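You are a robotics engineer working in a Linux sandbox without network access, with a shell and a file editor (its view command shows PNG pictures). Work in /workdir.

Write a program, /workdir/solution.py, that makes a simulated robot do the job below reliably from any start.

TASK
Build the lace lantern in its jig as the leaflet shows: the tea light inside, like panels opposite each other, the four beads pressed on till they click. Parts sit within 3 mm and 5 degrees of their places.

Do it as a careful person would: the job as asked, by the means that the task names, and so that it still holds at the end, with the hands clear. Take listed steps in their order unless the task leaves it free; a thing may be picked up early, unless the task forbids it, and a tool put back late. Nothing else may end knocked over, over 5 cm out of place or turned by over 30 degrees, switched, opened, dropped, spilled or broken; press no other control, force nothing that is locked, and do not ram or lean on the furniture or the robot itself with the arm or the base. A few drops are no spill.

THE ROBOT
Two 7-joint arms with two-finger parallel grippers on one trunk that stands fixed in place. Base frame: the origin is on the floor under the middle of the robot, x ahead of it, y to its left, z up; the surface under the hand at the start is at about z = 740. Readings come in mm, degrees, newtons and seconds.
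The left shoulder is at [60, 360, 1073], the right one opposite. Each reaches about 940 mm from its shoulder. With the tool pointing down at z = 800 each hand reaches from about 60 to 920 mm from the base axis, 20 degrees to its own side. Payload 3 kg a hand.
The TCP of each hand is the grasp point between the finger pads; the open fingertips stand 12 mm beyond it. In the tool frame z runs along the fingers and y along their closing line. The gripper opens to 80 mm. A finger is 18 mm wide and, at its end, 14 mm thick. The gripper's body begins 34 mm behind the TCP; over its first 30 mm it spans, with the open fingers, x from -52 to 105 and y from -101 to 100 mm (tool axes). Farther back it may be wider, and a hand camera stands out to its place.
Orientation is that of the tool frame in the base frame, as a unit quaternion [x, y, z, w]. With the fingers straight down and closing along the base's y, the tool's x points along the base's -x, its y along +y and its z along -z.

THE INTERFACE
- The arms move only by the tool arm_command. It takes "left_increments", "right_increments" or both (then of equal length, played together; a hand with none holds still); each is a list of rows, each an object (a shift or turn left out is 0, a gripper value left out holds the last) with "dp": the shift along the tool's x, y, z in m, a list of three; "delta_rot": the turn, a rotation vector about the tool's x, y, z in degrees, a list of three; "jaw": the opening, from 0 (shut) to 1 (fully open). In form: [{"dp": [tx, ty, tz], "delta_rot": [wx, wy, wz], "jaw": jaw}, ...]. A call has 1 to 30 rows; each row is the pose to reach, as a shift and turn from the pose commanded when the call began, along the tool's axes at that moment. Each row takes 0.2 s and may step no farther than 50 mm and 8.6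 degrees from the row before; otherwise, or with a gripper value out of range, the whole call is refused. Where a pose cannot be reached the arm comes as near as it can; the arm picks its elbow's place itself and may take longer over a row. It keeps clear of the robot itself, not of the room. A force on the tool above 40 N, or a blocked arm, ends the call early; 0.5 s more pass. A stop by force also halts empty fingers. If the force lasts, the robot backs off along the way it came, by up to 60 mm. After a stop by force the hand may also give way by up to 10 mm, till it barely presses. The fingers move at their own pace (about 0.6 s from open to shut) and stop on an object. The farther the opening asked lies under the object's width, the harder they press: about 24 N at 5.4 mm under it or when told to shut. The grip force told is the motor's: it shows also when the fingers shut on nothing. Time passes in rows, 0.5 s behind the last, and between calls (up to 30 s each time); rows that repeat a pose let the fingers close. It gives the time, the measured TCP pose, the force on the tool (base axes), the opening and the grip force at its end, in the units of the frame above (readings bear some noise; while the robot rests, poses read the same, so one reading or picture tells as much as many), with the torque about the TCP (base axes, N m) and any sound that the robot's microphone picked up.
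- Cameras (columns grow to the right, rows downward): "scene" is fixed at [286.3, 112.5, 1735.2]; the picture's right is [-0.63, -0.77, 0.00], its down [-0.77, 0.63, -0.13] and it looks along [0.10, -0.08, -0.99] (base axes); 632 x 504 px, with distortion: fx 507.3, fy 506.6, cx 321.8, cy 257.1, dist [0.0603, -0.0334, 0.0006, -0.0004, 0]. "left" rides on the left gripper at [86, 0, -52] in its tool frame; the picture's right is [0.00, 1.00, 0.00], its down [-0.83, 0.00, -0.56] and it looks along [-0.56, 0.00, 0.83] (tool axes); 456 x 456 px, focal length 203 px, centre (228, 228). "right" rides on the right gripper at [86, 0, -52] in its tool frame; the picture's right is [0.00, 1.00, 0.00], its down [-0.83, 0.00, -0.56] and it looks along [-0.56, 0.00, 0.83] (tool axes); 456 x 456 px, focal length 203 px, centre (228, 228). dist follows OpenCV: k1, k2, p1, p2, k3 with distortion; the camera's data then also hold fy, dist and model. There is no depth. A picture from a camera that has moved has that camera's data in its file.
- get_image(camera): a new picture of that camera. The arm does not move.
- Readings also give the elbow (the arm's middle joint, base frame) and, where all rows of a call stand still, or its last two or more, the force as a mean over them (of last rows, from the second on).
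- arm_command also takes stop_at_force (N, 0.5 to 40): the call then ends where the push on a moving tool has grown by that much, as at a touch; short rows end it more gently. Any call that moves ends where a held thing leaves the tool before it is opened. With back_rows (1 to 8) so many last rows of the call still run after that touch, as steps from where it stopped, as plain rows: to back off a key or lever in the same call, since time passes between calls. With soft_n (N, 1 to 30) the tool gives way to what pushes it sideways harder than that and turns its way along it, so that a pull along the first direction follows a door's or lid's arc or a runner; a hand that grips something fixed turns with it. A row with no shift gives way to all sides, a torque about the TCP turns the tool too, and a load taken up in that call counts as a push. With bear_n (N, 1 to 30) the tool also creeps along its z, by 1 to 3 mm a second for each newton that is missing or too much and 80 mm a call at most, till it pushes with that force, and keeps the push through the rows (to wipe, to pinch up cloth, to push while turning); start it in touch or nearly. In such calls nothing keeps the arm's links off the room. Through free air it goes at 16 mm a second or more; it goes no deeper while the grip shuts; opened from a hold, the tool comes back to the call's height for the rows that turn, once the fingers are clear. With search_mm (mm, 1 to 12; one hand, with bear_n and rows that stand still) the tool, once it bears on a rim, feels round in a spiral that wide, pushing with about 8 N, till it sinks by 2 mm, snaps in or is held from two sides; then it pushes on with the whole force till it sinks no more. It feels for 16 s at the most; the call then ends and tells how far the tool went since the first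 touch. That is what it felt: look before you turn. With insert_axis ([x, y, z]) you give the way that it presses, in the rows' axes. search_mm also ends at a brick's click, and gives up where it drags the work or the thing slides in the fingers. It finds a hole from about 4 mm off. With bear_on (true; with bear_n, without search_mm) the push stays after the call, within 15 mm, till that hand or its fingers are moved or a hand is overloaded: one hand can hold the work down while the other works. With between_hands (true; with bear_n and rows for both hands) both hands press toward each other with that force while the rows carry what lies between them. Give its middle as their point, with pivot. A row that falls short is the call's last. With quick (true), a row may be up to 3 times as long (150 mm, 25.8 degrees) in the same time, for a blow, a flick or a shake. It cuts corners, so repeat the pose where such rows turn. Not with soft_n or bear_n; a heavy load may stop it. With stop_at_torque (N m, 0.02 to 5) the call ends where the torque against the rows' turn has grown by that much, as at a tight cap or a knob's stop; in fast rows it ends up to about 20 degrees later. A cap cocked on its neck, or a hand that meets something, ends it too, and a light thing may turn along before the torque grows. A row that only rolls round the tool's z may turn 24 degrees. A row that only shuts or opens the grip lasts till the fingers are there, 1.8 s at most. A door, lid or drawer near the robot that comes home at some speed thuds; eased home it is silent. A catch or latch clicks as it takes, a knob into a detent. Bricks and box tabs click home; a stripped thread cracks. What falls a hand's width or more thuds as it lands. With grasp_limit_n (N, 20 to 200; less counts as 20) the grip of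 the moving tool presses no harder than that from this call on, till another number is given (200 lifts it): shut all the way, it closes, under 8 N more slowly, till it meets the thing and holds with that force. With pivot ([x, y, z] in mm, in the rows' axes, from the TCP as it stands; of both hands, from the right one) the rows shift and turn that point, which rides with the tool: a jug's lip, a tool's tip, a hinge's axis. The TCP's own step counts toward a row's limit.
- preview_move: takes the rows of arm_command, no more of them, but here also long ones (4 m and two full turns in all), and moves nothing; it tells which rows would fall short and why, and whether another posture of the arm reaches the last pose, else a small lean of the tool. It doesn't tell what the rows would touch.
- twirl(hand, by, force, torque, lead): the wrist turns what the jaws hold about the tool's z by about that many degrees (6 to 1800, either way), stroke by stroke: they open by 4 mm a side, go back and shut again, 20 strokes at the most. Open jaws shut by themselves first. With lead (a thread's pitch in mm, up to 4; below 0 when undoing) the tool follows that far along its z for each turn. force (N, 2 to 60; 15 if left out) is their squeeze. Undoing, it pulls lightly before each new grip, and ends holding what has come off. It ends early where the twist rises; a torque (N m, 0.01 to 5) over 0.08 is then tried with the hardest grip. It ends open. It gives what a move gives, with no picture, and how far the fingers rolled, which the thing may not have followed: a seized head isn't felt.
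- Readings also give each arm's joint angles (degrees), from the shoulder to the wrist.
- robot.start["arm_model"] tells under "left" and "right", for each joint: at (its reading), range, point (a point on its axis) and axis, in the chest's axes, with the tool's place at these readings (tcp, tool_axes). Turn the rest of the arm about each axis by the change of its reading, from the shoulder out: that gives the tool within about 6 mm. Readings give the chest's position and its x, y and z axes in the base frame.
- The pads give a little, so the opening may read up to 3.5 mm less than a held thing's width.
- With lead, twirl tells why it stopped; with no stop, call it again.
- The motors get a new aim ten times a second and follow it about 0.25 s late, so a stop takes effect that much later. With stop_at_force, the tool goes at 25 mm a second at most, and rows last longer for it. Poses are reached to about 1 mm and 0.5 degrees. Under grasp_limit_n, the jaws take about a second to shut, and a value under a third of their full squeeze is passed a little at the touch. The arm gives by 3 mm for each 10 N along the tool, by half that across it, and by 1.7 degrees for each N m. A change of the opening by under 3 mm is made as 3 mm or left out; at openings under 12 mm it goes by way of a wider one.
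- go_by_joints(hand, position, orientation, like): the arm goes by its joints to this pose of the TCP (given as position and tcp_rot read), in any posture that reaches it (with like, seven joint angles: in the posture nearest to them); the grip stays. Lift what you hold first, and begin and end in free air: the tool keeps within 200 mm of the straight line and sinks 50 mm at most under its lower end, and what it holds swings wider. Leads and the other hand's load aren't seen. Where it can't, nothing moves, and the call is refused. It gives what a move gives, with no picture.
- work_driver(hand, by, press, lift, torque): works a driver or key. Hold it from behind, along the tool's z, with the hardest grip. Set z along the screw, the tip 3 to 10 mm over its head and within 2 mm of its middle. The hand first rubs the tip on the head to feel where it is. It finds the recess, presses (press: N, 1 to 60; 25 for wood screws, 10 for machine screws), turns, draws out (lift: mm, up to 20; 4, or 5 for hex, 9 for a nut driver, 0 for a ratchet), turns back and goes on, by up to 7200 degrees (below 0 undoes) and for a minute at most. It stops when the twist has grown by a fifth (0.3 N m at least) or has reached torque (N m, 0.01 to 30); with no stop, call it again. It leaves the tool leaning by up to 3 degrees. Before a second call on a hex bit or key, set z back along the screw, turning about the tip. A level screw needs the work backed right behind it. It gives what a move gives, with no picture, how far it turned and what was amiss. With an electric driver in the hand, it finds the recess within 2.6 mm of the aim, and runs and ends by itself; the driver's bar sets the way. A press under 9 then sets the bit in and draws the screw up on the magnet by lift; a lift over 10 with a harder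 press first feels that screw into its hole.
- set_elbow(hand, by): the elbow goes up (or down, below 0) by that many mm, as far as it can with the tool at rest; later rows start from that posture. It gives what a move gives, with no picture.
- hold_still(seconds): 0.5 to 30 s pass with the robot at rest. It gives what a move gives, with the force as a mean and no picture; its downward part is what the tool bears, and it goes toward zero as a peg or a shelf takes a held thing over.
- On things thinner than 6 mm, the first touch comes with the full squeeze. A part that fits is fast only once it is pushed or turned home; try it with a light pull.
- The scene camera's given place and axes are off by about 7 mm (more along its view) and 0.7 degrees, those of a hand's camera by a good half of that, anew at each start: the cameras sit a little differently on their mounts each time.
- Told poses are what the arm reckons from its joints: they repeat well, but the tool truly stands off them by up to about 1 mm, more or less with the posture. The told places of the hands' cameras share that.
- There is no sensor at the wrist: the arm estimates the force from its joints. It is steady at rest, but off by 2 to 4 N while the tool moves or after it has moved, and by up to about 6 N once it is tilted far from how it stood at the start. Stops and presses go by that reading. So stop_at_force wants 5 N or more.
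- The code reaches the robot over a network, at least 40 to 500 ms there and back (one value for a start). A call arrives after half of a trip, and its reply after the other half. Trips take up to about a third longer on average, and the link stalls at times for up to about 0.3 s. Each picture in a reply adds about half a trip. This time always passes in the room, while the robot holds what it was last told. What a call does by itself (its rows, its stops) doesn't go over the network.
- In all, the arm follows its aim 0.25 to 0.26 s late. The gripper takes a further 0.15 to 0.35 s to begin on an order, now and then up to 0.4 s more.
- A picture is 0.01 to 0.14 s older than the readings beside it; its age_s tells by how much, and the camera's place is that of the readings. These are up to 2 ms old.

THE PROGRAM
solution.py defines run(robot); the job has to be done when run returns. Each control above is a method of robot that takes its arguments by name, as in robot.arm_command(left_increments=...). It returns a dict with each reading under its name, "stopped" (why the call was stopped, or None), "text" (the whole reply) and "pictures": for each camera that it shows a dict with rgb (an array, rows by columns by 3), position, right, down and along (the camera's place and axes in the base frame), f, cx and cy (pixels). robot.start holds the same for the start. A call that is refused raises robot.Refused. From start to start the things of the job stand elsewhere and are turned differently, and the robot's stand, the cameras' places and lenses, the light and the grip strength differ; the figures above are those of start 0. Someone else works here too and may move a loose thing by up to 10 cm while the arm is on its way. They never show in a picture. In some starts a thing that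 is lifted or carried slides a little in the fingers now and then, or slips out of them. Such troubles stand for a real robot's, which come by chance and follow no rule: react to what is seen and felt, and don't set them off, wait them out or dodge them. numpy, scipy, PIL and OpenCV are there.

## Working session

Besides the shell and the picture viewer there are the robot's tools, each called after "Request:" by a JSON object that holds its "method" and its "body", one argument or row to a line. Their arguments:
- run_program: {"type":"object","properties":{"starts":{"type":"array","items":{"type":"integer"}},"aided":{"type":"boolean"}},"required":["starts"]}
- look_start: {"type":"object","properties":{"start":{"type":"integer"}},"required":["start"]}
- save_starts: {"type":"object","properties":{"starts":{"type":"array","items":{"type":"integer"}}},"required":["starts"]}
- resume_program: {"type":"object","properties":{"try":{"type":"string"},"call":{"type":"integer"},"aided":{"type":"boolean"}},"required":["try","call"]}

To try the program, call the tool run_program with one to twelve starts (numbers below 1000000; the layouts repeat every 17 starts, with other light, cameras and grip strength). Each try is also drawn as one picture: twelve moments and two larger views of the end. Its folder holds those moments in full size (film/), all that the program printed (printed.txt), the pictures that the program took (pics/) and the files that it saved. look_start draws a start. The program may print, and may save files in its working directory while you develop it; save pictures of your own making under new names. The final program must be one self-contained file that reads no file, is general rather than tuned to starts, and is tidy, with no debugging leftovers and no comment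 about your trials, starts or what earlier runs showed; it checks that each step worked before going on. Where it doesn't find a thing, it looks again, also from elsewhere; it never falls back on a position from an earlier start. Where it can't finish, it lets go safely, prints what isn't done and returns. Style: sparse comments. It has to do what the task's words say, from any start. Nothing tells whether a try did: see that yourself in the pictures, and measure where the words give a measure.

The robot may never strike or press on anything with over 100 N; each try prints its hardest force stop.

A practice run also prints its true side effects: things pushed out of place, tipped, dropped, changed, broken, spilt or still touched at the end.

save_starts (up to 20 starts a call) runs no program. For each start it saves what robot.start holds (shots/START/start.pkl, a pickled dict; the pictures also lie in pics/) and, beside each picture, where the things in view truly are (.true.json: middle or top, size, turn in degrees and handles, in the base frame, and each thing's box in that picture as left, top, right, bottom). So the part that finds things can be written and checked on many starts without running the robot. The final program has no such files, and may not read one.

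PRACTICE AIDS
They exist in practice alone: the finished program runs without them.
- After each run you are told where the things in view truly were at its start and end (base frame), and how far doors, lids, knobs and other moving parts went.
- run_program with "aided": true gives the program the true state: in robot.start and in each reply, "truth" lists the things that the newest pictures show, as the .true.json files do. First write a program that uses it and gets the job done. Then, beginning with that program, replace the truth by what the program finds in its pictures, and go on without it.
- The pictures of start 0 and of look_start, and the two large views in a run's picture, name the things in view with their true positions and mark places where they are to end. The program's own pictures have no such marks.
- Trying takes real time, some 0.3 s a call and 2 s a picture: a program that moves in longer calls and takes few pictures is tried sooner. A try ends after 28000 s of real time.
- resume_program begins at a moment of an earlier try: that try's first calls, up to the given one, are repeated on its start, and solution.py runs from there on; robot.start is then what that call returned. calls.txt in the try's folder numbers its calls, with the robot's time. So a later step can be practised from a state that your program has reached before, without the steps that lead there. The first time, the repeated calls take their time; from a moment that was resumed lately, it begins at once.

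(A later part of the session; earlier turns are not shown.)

```bash
cd /workdir && wc -l src/*.py && cat src/a_geo.py src/b_see.py
```

```text
   277 src/a_geo.py
   304 src/b_see.py
   212 src/c_find.py
   299 src/d_arm.py
   407 src/e_kit.py
   522 src/f_job.py
  2021 total
"""Builds the lace lantern in its jig, in the order of the leaflet.

The hand cameras are calibrated on the lantern's base. Every part is found by matching a model of its
edges to the pictures, is measured again in the fingers, and is checked in its place.
Lengths are in mm and angles in degrees. Poses are 4x4 matrices in the kit frame, whose origin is the
middle of the base's top face.
"""
import collections
import contextlib
import functools
import itertools

import cv2
import numpy as np
from numpy.linalg import inv, norm
from scipy.spatial import KDTree
from scipy.spatial.transform import Rotation

cv2.setNumThreads(1)

SURFACE_HEIGHT = 740.0
MAT_Z, TABLE_Z = -18.0, -26.0
SOCKET, POST_TOP, PIN_TOP, FRAME_TOP = 42.0, 98.0, 115.0, 106.0
UP = np.array([0.0, 0.0, 1.0])
NOTHING = np.zeros((0, 4, 4))


# Geometry

def twist(vector):
    """Poses from rows of a shift and a rotation vector."""
    vector = np.array(vector, float)
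    flat = vector.reshape(-1, 6)
    poses = np.tile(np.eye(4), (len(flat), 1, 1))
    poses[:, :3, :3] = Rotation.from_rotvec(flat[:, 3:], degrees=True).as_matrix()
    poses[:, :3, 3] = flat[:, :3]
    return poses.reshape(vector.shape[:-1] + (4, 4))


def untwist(pose):
    return np.r_[pose[:3, 3], Rotation.from_matrix(pose[:3, :3]).as_rotvec(degrees=True)]


def at(x=0.0, y=0.0, z=0.0, yaw=0.0, pitch=0.0, roll=0.0):
    pose = np.eye(4)
    pose[:3, :3] = Rotation.from_euler('ZYX', [yaw, pitch, roll], degrees=True).as_matrix()
    pose[:3, 3] = x, y, z
    return pose


def tool_pose(position, yaw=0.0, lean=0.0):
    """Fingers down; at yaw 0 the camera is on the robot's side, and a lean swings the fingers away from it."""
    return at(*position, yaw, 180.0 - lean)


def apart(one, other):
    return norm(untwist(inv(one) @ other))


def shifted(offsets):
    return twist(np.c_[offsets, np.zeros_like(offsets)])


def raised(pose, heights):
    return shifted(np.outer(heights, UP)) @ pose


def placed(pose, points):
    shift = pose[:3, 3] if pose.ndim == 2 else pose[:, None, :3, 3]
    return np.asarray(points, float) @ np.swapaxes(pose[..., :3, :3], -1, -2) + shift


def unit(vectors):
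    return vectors / np.maximum(norm(vectors, axis=-1, keepdims=True), 1e-9)


def grid(*axes):
    return np.stack(np.meshgrid(*axes, indexing='ij'), -1).reshape(-1, len(axes)).astype(float)


def batches(items, size):
    return [items[k:k + size] for k in range(0, len(items), size)]


def box(x0, x1, y0, y1, z0, z1):
    """A box as the affine map of the cube from -1 to 1."""
    return at((x0 + x1) / 2, (y0 + y1) / 2, (z0 + z1) / 2) @ np.diag([(x1 - x0) / 2, (y1 - y0) / 2, (z1 - z0) / 2, 1])


def column(half, z0, z1):
    return box(-half, half, -half, half, z0, z1)


def grown(boxes, margin):
    boxes = np.array(boxes)
    boxes[..., :3, :3] *= 1 + margin / norm(boxes[..., :3, :3], axis=-2, keepdims=True)
    return boxes


def unpacked(boxes):
    """Middles, unit axes, half sizes and half extents along the frame's axes, with the boxes along the last axis."""
    boxes = np.ascontiguousarray(boxes.reshape(-1, 4, 4)[:, :3].transpose(1, 2, 0), np.float32)
    halves = norm(boxes[:, :3], axis=0)
    return boxes[:, 3], boxes[:, :3] / halves, halves, np.abs(boxes[:, :3]).sum(1)


def separation(offsets, axes_a, halves_a, axes_b, halves_b):
    """For pairs of boxes, the widest gap along any of their separating axes."""
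    turn = (axes_a[:, :, None] * axes_b[:, None]).sum(0)
    shift, size = (axes_a * offsets[:, None]).sum(0), np.abs(turn)
    faces_a = np.abs(shift) - halves_a - (size * halves_b).sum(1)
    faces_b = np.abs((turn * shift[:, None]).sum(0)) - halves_b - (size * halves_a[:, None]).sum(0)
    i, j = [1, 2, 0], [2, 0, 1]
    edges = (np.abs(shift[j, None] * turn[i] - shift[i, None] * turn[j]) - halves_a[i, None] * size[j]
             - halves_a[j, None] * size[i] - halves_b[i] * size[:, j] - halves_b[j] * size[:, i])
    edges = np.where(size < 0.9999, edges / np.sqrt(np.maximum(1 - turn ** 2, 1e-4)), -np.inf)
    return np.maximum(np.maximum(faces_a, faces_b).max(0), edges.max((0, 1)))


def clearance(bodies, obstacles, limit=20.0):
    """For each body, a set of boxes, the least gap to the obstacles; below 0 where they overlap."""
    if len(bodies) > 300:
        return np.concatenate([clearance(some, obstacles, limit) for some in batches(bodies, 300)])
    result = np.full(len(bodies), limit, np.float32)
    middles, axes, halves, extents = unpacked(bodies)
    centres, other_axes, other_halves, other_extents = unpacked(obstacles)
    near = np.ones((len(obstacles), middles.shape[1]), bool)
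    for k in range(3):
        near &= middles[k] - extents[k] < (centres[k] + other_extents[k] + limit)[:, None]
        near &= middles[k] + extents[k] > (centres[k] - other_extents[k] - limit)[:, None]
    b, a = np.nonzero(near)
    gaps = separation(centres.take(b, -1) - middles.take(a, -1), axes.take(a, -1), halves.take(a, -1),
                      other_axes.take(b, -1), other_halves.take(b, -1))
    np.minimum.at(result, a // bodies.shape[1], gaps)
    return result.astype(float)


def first_hit(eye, rays, boxes):
    """How many ray lengths from the eye each ray enters a box."""
    nearest, rays = np.full(len(rays), np.inf, np.float32), np.ascontiguousarray(rays.T, np.float32)
    middles = np.float32(boxes[:, :3, 3] - eye)
    tangents = (middles ** 2).sum(1) - (boxes[:, :3, :3] ** 2).sum((1, 2))
    near = middles @ (rays / norm(rays, axis=0)) > np.where(tangents > 0, np.abs(tangents) ** 0.5, -np.inf)[:, None]
    for back, some in zip(np.float32(inv(boxes[near.any(1)])), map(np.flatnonzero, near[near.any(1)])):
        start, way = np.float32(placed(back, eye))[:, None], back[:3, :3] @ rays.take(some, 1) + 1e-12
        low, high = (-1 - start) / way, (1 - start) / way
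        enter, leave = np.minimum(low, high).max(0), np.maximum(low, high).min(0)
        hit = (enter > 0) & (enter < np.minimum(leave, nearest[some]))
        nearest[some[hit]] = enter[hit]
    return nearest


# Models of the parts

def rectangle(half_x, half_y=None, x=0.0, y=0.0):
    return np.array([[1, -1], [1, 1], [-1, 1], [-1, -1]]) * [half_x, half_y or half_x] + [x, y]


def circle(radius=1.0, sides=20, x=0.0, y=0.0):
    angles = np.arange(sides) * 2 * np.pi / sides
    return radius / np.cos(0.8 * np.pi / sides) * np.c_[np.cos(angles), np.sin(angles)] + [x, y]


def loft(outline, *rings, spacing=6.0):
    """Samples of the outer edges of an outline scaled at each (height, scale); a clockwise one is a hole.

    A sample holds its point, its stretch of the edge and the normals of the two faces.
    """
    corners = np.array([np.c_[outline * scale, np.full(len(outline), z)] for z, scale in rings])
    onward = np.roll(corners, -1, 1)
    walls = unit(np.cross(onward[:-1] - corners[:-1], corners[1:] - corners[:-1]))
    caps = np.broadcast_to(UP, walls[:1].shape)
    faces = np.concatenate([-caps, walls, caps])
    edges = np.concatenate([np.stack([corners, onward, faces[1:], faces[:-1]], 2),
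                            np.stack([corners[:-1], corners[1:], np.roll(walls, 1, 1), walls], 2)])
    samples = []
    for start, end, left, right in edges.reshape(-1, 4, 3):
        if np.cross(left, right) @ (end - start) > 1e-6:
            count = int(np.ceil(norm(end - start) / spacing))
            step = (end - start) / count
            samples += [[start + (k + 0.5) * step, step, left, right] for k in range(count)]
    return samples


def prism(outline, z0, z1, spacing=6.0):
    return loft(outline, (z0, 1), (z1, 1), spacing=spacing)


CORNERS = SOCKET * np.array([[1, -1], [-1, -1], [1, 1], [-1, 1]])


class Shape:
    """Edges by colour for the cameras, boxes for the planner, and the part's turns about its own axis."""

    def __init__(self, edges, boxes, core, turns, step, solid=None):
        self.colours, self.boxes, self.core, self.step = tuple(edges), np.array(boxes), np.array(core, float), step
        self.solid = grown(boxes if solid is None else solid, -0.3)
        self.tints = np.repeat(range(len(edges)), [len(group) for group in edges.values()])
        samples = np.array(sum(edges.values(), []), np.float32)
        self.points, self.stretch, self.left, self.right = samples.transpose(1, 0, 2)
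        self.sharp = (self.left * self.right).sum(1) < 0.75
        self.lots = np.random.default_rng(0).random(len(self.points))
        self.middle = (self.points.min(0) + self.points.max(0)) / 2
        self.radius = norm(self.points - self.middle, axis=1).max()
        self.turns = np.array([at(yaw=360 * k / turns) for k in range(turns)])
        self.round = turns > 4
        counts = 2 + np.int32(2 * norm(self.boxes[:, :3, :3], axis=1) / max(7, self.radius / 5))
        self.filling = np.concatenate([placed(piece, grid(*(np.linspace(-1, 1, n) for n in count)))
                                       for piece, count in zip(self.boxes, counts)])


def base_shape():
    sockets = [edge for x, y in CORNERS for edge in prism(rectangle(5.3, 5.3, x, y)[::-1], -3, 0, 4)]
    edges = prism(rectangle(60), -3, 0) + sockets + prism(circle(20)[::-1], -3, 0)
    edges = [edge for edge in edges if edge[0][2] == 0 and np.abs(edge[0][:2]).min() < 55]
    return Shape({'pale': edges}, [column(60, MAT_Z, 0)], grid([-30, 0, 30], [-30, 0, 30], [0]), 4, 10)


def post_shape():
    side = np.array([[8, -8], [8, -1.7], [4, -1.7], [4, 1.7], [8, 1.7]])
    grooved = np.vstack([side @ at(yaw=90 * k)[:2, :2].T for k in range(4)])
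    edges = prism(rectangle(5), -12, -1) + prism(grooved, 0, POST_TOP, 8)
    edges = [edge for edge in edges if edge[0][2] != -1]
    edges += loft(circle(3, 12), (POST_TOP + 2, 1), (PIN_TOP - 1.5, 1), (PIN_TOP, 0.6), spacing=4)
    boxes = [column(5, -12, 0), column(8, 0, POST_TOP), column(3, POST_TOP, PIN_TOP)]
    return Shape({'brown': edges}, boxes, grid([0], [0], [49, 5, 27, 71, 93]), 4, 4, boxes[:2])


def panel_shape(colour):
    return Shape({colour: prism(rectangle(37.4, 0.95), 0, 95.7)}, [box(-37.5, 37.5, -0.9, 0.9, 0, 96)],
                 grid([-31, 31], [0], [50, 25, 72]), 2, 4)


def frame_shape():
    edges = [edge for edge in prism(rectangle(54), 0, 8, 8) if np.abs(edge[0][:2]).min() < 50]
    edges += prism(rectangle(27)[::-1], 0, 8, 8)
    edges += [edge for x, y in CORNERS for edge in prism(circle(3.7, 8, x, y)[::-1], 0, 8)]
    return Shape({'pale': edges}, [at(yaw=90 * k) @ box(27, 54, -54, 54, 0, 8) for k in range(4)],
                 [placed(at(yaw=90 * k), [40, y, 8]) for k in range(4) for y in (-20, 20)], 4, 8)


def light_shape():
    edges = {'pale': prism(circle(19, 24), 0, 18.3),
             'amber': loft(circle(1, 12), (19, 2.7), (24.5, 4.7), (38, 0.8), spacing=3)}
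    boxes = [at(yaw=45 * k) @ box(-18, 18, -7.5, 7.5, 0, 18) for k in range(4)] + [column(4.5, 18, 38)]
    return Shape(edges, boxes, grid([-10, 10], [-10, 10], [12]), 24, 5, grown(boxes, -1))


def bead_shape():
    dome = [(12.2 + 7.4 * np.sin(a), 8 * np.cos(a)) for a in np.radians([0, 27, 54, 80])]
    edges = {'pale': loft(circle(1, 14), (0, 8), *dome)}
    return Shape(edges, [column(8, 0, 19)], [[0, 0, 10]], 24, 3, [column(5, 0, 15)])


def roof_shape():
    edges = {'pink': loft(rectangle(1), (0, 26), (6, 26), (6, 31), (8, 31), (28, 12)),
             'brown': loft(circle(1, 12), (34, 8), (44.7, 8), (46.2, 6.5))}
    boxes = [column(26, 0, 6), column(31, 6, 15), column(24, 15, 22), column(17, 22, 28), column(8, 28, 46)]
    return Shape(edges, boxes, grid([-15, 15], [-15, 15], [14]), 4, 6,
                 [column(26, 0, 6), column(31, 6, 8), column(21, 8, 18), column(12, 18, 28), column(5, 28, 46)])


BASE = base_shape()
SHAPES = {'base': BASE, 'tea light': light_shape(), 'post': post_shape(), 'pink panel': panel_shape('pink'),
          'teal panel': panel_shape('teal'), 'frame': frame_shape(), 'bead': bead_shape(), 'roof': roof_shape()}


@functools.lru_cache
def hand_boxes(opening, tip=12.0):
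    """The gripper, its camera and the wrist in the tool frame."""
    half = opening / 2
    fingers = [at(yaw=turn) @ piece for piece in (box(-9, 9, half, half + 14, -6, tip),
                                                   box(-10, 10, half + 3, half + 20, -18, -6),
                                                   box(-11, 11, half + 9, half + 28, -34, -18)) for turn in (0, 180)]
    return np.array(fingers + [box(-31, 31, -101, 101, -105, -34), box(-53, -30, -24, 24, -80, -41),
                               box(68, 112, -24, 24, -84, -42), box(30, 90, -15, 15, -110, -70),
                               column(50, -170, -105), column(80, -290, -170)])


# Pictures

# Per colour: mean and spread of log(red / green) and log(blue / green), against the base's birch.
COLOURS = {'pale': ((0.01, -0.03), (0.07, 0.1)), 'brown': ((0.38, -0.46), (0.14, 0.2)),
           'pink': ((0.45, 0.19), (0.17, 0.12)), 'teal': ((-0.42, -0.04), (0.16, 0.09)),
           'amber': ((0.3, -0.8), (0.15, 0.35)), 'blue': ((-0.16, 0.14), (0.08, 0.08))}
BLUR_LEVELS = (0.8, 1.6, 3.2, 6.4)
# In the tool frame: the hand's camera, and the middles of the open finger pads.
CAMERA = np.array([[0, -0.829, -0.559, 86], [1, 0, 0, 0], [0, -0.559, 0.829, -52], [0, 0, 0, 1]])
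PADS = np.array([[-0.6, -45.4, 3.1], [-0.6, 45.4, 3.1]])


def sample(image, pixels, how=cv2.INTER_LINEAR):
    """The image's values at pixels whose first axis holds column and row."""
    count = pixels[0].size
    padded = np.zeros((2, count // 256 + 1, 256), np.float32)
    padded.reshape(2, -1)[:, :count] = pixels.reshape(2, -1)
    values = cv2.remap(image, *padded, how, borderMode=cv2.BORDER_REPLICATE)
    return values.reshape(-1, *image.shape[2:])[:count].reshape(pixels.shape[1:] + image.shape[2:])


class Camera:
    """Where a hand's camera is in the kit frame, and the hands that may block its sight."""

    def __init__(self, pose, hands, focal=203.0, centre=(228, 228), size=(456, 456)):
        self.pose, self.hands = pose, hands
        self.focal, self.centre, self.size = float(focal), np.float32(centre)[:, None] - 0.5, np.float32(size)[:, None]

    def local(self, points):
        """Points as three rows of the camera's coordinates."""
        return np.float32(self.pose[:3, :3].T @ (np.reshape(points, (-1, 3)) - self.pose[:3, 3]).T)

    def pixels(self, local):
        return self.centre + local[:2] * (self.focal / np.maximum(local[2], 1.0))

    def shows(self, local, pixels, margin=5):
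        across, down = np.abs(pixels - self.size / 2) < self.size / 2 - margin
        return (local[2] > 20) & across & down

    def gradient(self, local, normal):
        """How the pixels of local points move along these normals as the points move in the kit frame."""
        slopes = np.c_[normal, -(normal * local[:, :2]).sum(1) / local[:, 2]] * self.focal / local[:, 2:]
        return slopes @ self.pose[:3, :3].T

    def occluders(self, boxes):
        return np.concatenate([boxes, self.hands])

    def edges(self, shape, pose, boxes):
        """The edge samples in sight: point, pixel, normal, length in pixels, and gradient across the edge."""
        to_camera = inv(self.pose) @ pose
        eye = inv(to_camera)[:3, 3]
        rays = shape.points - eye
        left, right = ((rays * normals).sum(1) < 0 for normals in (shape.left, shape.right))
        local = placed(to_camera, shape.points)
        pixels = self.pixels(local.T)
        keep = np.flatnonzero(((left != right) | (left & right & shape.sharp)) & self.shows(local.T, pixels))
        blockers = np.concatenate([shape.solid, inv(pose) @ grown(self.occluders(boxes), 0.5)])
        keep = keep[first_hit(eye, rays[keep], blockers) > 1 - 1 / norm(rays[keep], axis=1)]
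        local = local[keep]
        across = np.cross(shape.stretch[keep] @ to_camera[:3, :3].T, local)
        normal, length = unit(across[:, :2]), self.focal * norm(across, axis=1) / (local ** 2).sum(1)
        return placed(self.pose, local), pixels[:, keep], normal.T, length, self.gradient(local, normal)


class View(Camera):
    """A picture from a hand's camera."""

    def __init__(self, picture, arm, hands):
        self.arm, self.told_hands = arm, hands
        self.number = picture.get('number')  #dbg
        self.rgb = picture['rgb'].astype(np.float32)
        self.told = at(*picture['position'])
        self.told[:3, :3] = Rotation.from_matrix(np.c_[picture['right'], picture['down'], picture['along']]).as_matrix()
        self.lever = self.told[:3, 3] - arm.told[:3, 3]
        self.maps, self.depth = {}, np.full((2, 2), 1e4, np.float32)
        super().__init__(None, None, picture['f'], (picture['cx'], picture['cy']), self.rgb.shape[1::-1])
        self.locate()
        self.reckoned = self.pose

    def locate(self, own_error=(0,) * 6):
        self.own_error = twist(own_error)  #dbg
        self.pose = inv(self.arm.kit) @ at(*-self.arm.offset) @ self.told @ self.arm.mount @ twist(own_error)
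        self.hands = np.concatenate([inv(arm.kit) @ hand for arm, hand in self.told_hands])

    def block(self, boxes):
        """Notes how far the camera sees past these boxes and the hands."""
        columns, rows = np.meshgrid(*(np.arange(1, length, 3, np.float32) for length in self.size[:, 0]))
        slopes = (np.array([columns.ravel(), rows.ravel()]) - self.centre) / self.focal
        rays = np.float32(self.pose[:3, :3]) @ np.vstack([slopes, np.ones_like(slopes[0])])
        depth = first_hit(self.pose[:3, 3], rays.T, grown(self.occluders(boxes), 1.0))
        self.depth = np.minimum(depth, 1e4).reshape(rows.shape)

    def sees(self, local, pixels):
        return self.shows(local, pixels) & (local[2] < sample(self.depth, (pixels - 1) / 3, cv2.INTER_NEAREST) + 4)

    def logs(self, blur):
        return cv2.GaussianBlur(cv2.log(self.rgb + 8), (0, 0), blur)

    def chroma(self):
        red, green, blue = cv2.split(self.logs(0.8))
        return red - green, blue - green

    def likeness(self, colours, level, pixels):
        """How near the pixels come to each of the colours, up to 1."""
        if colours not in self.maps:
            chroma = [layer - birch for layer, birch in zip(self.chroma(), self.arm.birch)]
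            distances = [sum(((layer - mean) / spread) ** 2 for layer, mean, spread in zip(chroma, *COLOURS[colour]))
                         for colour in colours]
            self.maps[colours] = np.uint8(255 * np.exp(-np.minimum(np.dstack(distances), 9) ** 2 / 8))
        if (colours, level) not in self.maps:
            blurred = cv2.GaussianBlur(self.maps[colours], (0, 0), BLUR_LEVELS[level] - 0.3)
            self.maps[colours, level] = np.atleast_3d(blurred)
        return sample(self.maps[colours, level], pixels) / np.float32(255)

    def edginess(self, level, pixels):
        """The direction of edges as cosine and sine of the doubled angle, fading where there is none."""
        if level not in self.maps:
            logs = self.logs(BLUR_LEVELS[level])
            dx, dy = (cv2.Sobel(logs, cv2.CV_32F, k, 1 - k, ksize=1) for k in (1, 0))
            xx, yy, xy = (sum(cv2.split(product)) for product in (dx * dx, dy * dy, dx * dy))
            total = xx + yy + (0.06 / BLUR_LEVELS[level]) ** 2
            self.maps[level] = np.uint8(128.5 + 127 * np.dstack([(xx - yy) / total, 2 * xy / total]))
        return (sample(self.maps[level], pixels) - np.float32(128)) / 127


def colour_score(colour, points, views):
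    """How well each set of points has a colour."""
    total, seen = np.zeros((2, len(points)))
    for view in views:
        local = view.local(points)
        pixels = view.pixels(local)
        visible = view.sees(local, pixels)
        total += (visible * view.likeness((colour,), 1, pixels)[:, 0]).reshape(points.shape[:2]).mean(1)
        seen += visible.reshape(points.shape[:2]).mean(1)
    return total / (seen + 0.3)


def outline_evidence(shape, poses, view, blur, share=1.0):
    """Per pose, in pixels of outline: what lies on edges that enclose the shape's colour, what is seen, and all."""
    if len(poses) > 600:
        return np.hstack([outline_evidence(shape, some, view, blur, share) for some in batches(poses, 600)])
    evidence, middles = np.zeros((3, len(poses))), view.local(placed(poses, shape.middle[None]))
    framed = view.shows(middles, view.pixels(middles), -view.focal * shape.radius / np.maximum(middles[2], 20))
    if not framed.any():
        return evidence
    some = np.flatnonzero(shape.lots < share)
    to_camera = np.float32(inv(view.pose) @ poses[framed])
    turned, shift = to_camera[:, :3, :3].swapaxes(0, 1).copy(), to_camera[:, :3, 3].T
    eyes = -(turned * shift[..., None]).sum(0)
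    left, right = (eyes @ normals[some].T > (normals * shape.points)[some].sum(1)
                   for normals in (shape.left, shape.right))
    pairs = np.flatnonzero(left != right)
    which, edge = np.divmod(pairs, len(some))
    local, (dx, dy, dz) = ((turned @ vectors[some].T).reshape(3, -1).take(pairs, 1)
                           for vectors in (shape.points, shape.stretch))
    x, y, z = local = local + shift.take(which, 1)
    across = np.array([dy * z - dz * y, dz * x - dx * z])
    length = np.sqrt((across ** 2).sum(0)) + 1e-6
    nx, ny = normal = across / np.where(left.take(pairs), -length, length)
    distance = norm(middles[:, framed], axis=0).mean()
    level = int(np.clip(np.log2(blur * view.focal / distance / BLUR_LEVELS[0]) + 0.5, 0, 3))
    pixels, outward = view.pixels(local), normal * (0.7 + BLUR_LEVELS[level])
    cosine, sine = view.edginess(level, pixels).T
    agree = cosine * (nx * nx - ny * ny) + sine * 2 * nx * ny
    tint = np.arange(len(edge)) * len(shape.colours) + shape.tints[some].take(edge)
    inside, outside = (view.likeness(shape.colours, level, pixels + way * outward).take(tint) for way in (-1, 1))
    value = 0.8 * agree * (0.3 + 0.7 * inside) + 0.2 * (inside - outside)
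    length *= view.focal / (x * x + y * y + z * z)
    visible = length * view.sees(local, pixels)
    evidence[:, framed] = [np.bincount(which, amount, len(eyes)) for amount in (visible * value, visible, length)]
    return evidence


def outline_score(shape, poses, views, blur, share=1.0):
    """How well the visible outline of the shape fits the pictures at each pose, up to 1."""
    if not len(poses):
        return np.zeros(0)
    total, seen, whole = sum(outline_evidence(shape, poses, view, blur, share) for view in views)
    return total / (seen + 0.15 * whole / len(views) ** 0.5 + 1e-9)


def distinct_score(shape, poses, views, blur, share=1.0):
    """The outline score, less what a small shape would also get beside it on a long edge."""
    scores = outline_score(shape, poses, views, blur, share)
    if shape.radius > 15:
        return scores
    beside = np.array([[outline_score(shape, at(*(way * shift)) @ poses, views, blur, share) for shift in (-20, 20)]
                       for way in np.eye(3)[:2]])
    return scores - np.maximum(beside.mean(1).max(0), 0)


def support(shape, poses, views, blur):
    """Compares nearby poses: outline that fits counts for a pose, outline that does not counts against it."""
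    total, seen, whole = np.stack([outline_evidence(shape, poses, view, blur) for view in views], 1)
    say = np.sqrt(np.median(whole, axis=1, keepdims=True) + 1)
    return ((total - 0.15 * seen) / say).sum(0) / say.sum()


def edge_matches(view, shape, pose, boxes, reach):
    """Visible edge points, how their pixels move across the edge, how far off the picture's edge is, and a weight."""
    points, pixels, normal, length, gradient = view.edges(shape, pose, boxes)
    steps = np.arange(-reach - 1, reach + 1.01, 0.5)
    line, along = pixels[..., None] + steps * normal[..., None], np.array([normal[1], -normal[0]])[..., None]
    profile = sum(sample(view.rgb, line + k * along, cv2.INTER_CUBIC) for k in (-0.8, 0, 0.8)) / 3
    slope = norm(profile[:, 2:] - profile[:, :-2], axis=-1)
    before, here, after = slope[:, :-2], slope[:, 1:-1], slope[:, 2:]
    peaks = np.where((here >= before) & (here >= after), here, 0)
    best = np.arange(len(points)), np.argmax(np.sqrt(peaks) * np.exp(-(steps[2:-2] / reach) ** 2), 1)
    offset = steps[2:-2][best[1]] + 0.25 * (before - after)[best] / np.minimum((before - 2 * here + after)[best], -1e-6)
    contrast = peaks[best] / (0.1 * profile.mean((1, 2)) + 4)
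    weight = contrast ** 2 / (contrast ** 2 + 1) * np.minimum(length / 4, 1.5)
    return points, gradient, offset, weight * 60 / (60 + weight.sum())


def pad_matches(view, shade):
    """The like for the hand's own black pads, from the brightness that all its pictures share."""
    local, window, offsets = placed(inv(CAMERA @ view.arm.mount), PADS), grid(range(-36, 37), range(-36, 37)), []
    for pixel in view.pixels(local.T).T:
        values = sample(shade, (pixel + window).T)
        offsets.append(window[values < np.percentile(values, (10, 60)) @ (0.6, 0.4)].mean(0))
    local, normal = np.repeat(local, 2, 0), np.tile(np.eye(2), (2, 1))
    return placed(view.pose, local), view.gradient(local, normal), np.ravel(offsets), np.full(4, 50.0)


def jacobian(frame, points, gradient):
    """How the offsets change as the points shift along and turn about the axes of a frame."""
    gradient = gradient @ frame[:3, :3]
    return np.c_[gradient, np.radians(np.cross(placed(inv(frame), points), gradient))]


def robust_step(slopes, offset, weight, sofar, spread, reach):
    step, prior = np.zeros(len(spread)), 1 / np.square(spread)
    for scale in (2, 1, 0.5, 0.25, 0.25):
        weighted = 3 * slopes.T * weight / (1 + ((offset - slopes @ step) / (scale * reach)) ** 2)
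        step = np.linalg.solve(weighted @ slopes + np.diag(prior), weighted @ offset - prior * sofar)
    return step


def fit(shape, pose, views, boxes, spread, about=None, reaches=(2.5, 2, 1.5)):
    """Moves a pose onto the pictures' edges; spread is how far it may be off, in the frame `about`."""
    about = at(*placed(pose, shape.middle)) if about is None else about
    change = np.zeros(6)
    for reach in reaches:
        frame = about @ twist(change)
        matches = [edge_matches(view, shape, frame @ inv(about) @ pose, boxes, reach) for view in views]
        points, gradient, offset, weight = map(np.concatenate, zip(*matches))
        change += robust_step(jacobian(frame, points, gradient), offset, weight, change, spread, reach)
    return about @ twist(change) @ inv(about) @ pose


def anchor(view, boxes):
    """Takes out what is left of a picture's pose error, by the base in it."""
    change, spread = np.zeros(6), [0.5] * 3 + [0.02] * 3
    for reach in (2, 1.5):
        points, gradient, offset, weight = edge_matches(view, BASE, np.eye(4), boxes, reach)
        change += robust_step(-jacobian(view.pose, points, gradient), offset, weight, change, spread, reach)
        view.locate(change)


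def calibrate(arm, views):
    """Fits the base's pose, as this arm reckons it, together with the seat of the arm's camera."""
    axes = np.concatenate([np.c_[np.eye(3), view.told[:3, :3]] for view in views])
    arm.offset = np.linalg.lstsq(axes, np.concatenate([view.lever for view in views]), rcond=None)[0][:3]
    for view in views:
        view.locate()
        view.block(NOTHING)
    seen_at = [climb(BASE, np.eye(4), [view], [5, 5, 3, 0, 0, 1], (8, 8, 5, 3, 2)) for view in views]
    kit, change = arm.kit, np.r_[np.zeros(6), untwist(arm.mount)]
    shade = np.float32(np.percentile([view.rgb.mean(2) for view in views], 75, axis=0))
    for reach in (4, 4, 3, 2, 1.5, 1.5):
        points, gradient, offset, weight = pad_matches(views[0], shade)
        rows = [(np.c_[np.zeros((4, 6)), -jacobian(views[0].pose, points, gradient)], offset, weight)]
        for view, pose in zip(views, seen_at):
            points, gradient, offset, weight = edge_matches(view, BASE, pose, NOTHING, reach)
            offset += ((points - placed(inv(pose), points)) * gradient).sum(1)
            slopes = np.c_[jacobian(np.eye(4), points, gradient), -jacobian(view.pose, points, gradient)]
            rows.append((slopes, offset, weight))
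        spread = [20, 20, 20, 0.02, 0.02, 5] + [5] * 3 + [0.6] * 3
        change += robust_step(*map(np.concatenate, zip(*rows)), change, spread, reach)
        arm.kit, arm.mount = kit @ twist(change[:6]), twist(change[6:])
        seen_at = [np.eye(4)] * len(views)
        for view in views:
            view.locate()
    samples = [sample(np.dstack(view.chroma()), view.pixels(view.local(BASE.core))) for view in views]
    arm.birch = np.median(samples, (0, 1))
    for view in views:
        view.maps.clear()
        anchor(view, NOTHING)


def climb(shape, pose, views, spread, blurs, about=None):
    """Random search round a pose for the best outline, on ever finer blurs."""
    random, spread = np.random.default_rng(0), np.array(spread, float)
    for blur in blurs:
        frame = at(*placed(pose, shape.middle)) if about is None else about
        draws = random.normal(size=(60, 6)) * (spread > 0)
        draws = np.r_[draws, -draws]
        changes = draws * spread * blur / blurs[0]
        scores = support(shape, frame @ twist(changes) @ inv(frame) @ pose, views, blur)
        best = np.argsort(scores - 0.002 * (draws ** 2).sum(1))[-6:]
        pose = frame @ twist(changes[best].mean(0)) @ inv(frame) @ pose
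    return pose
```

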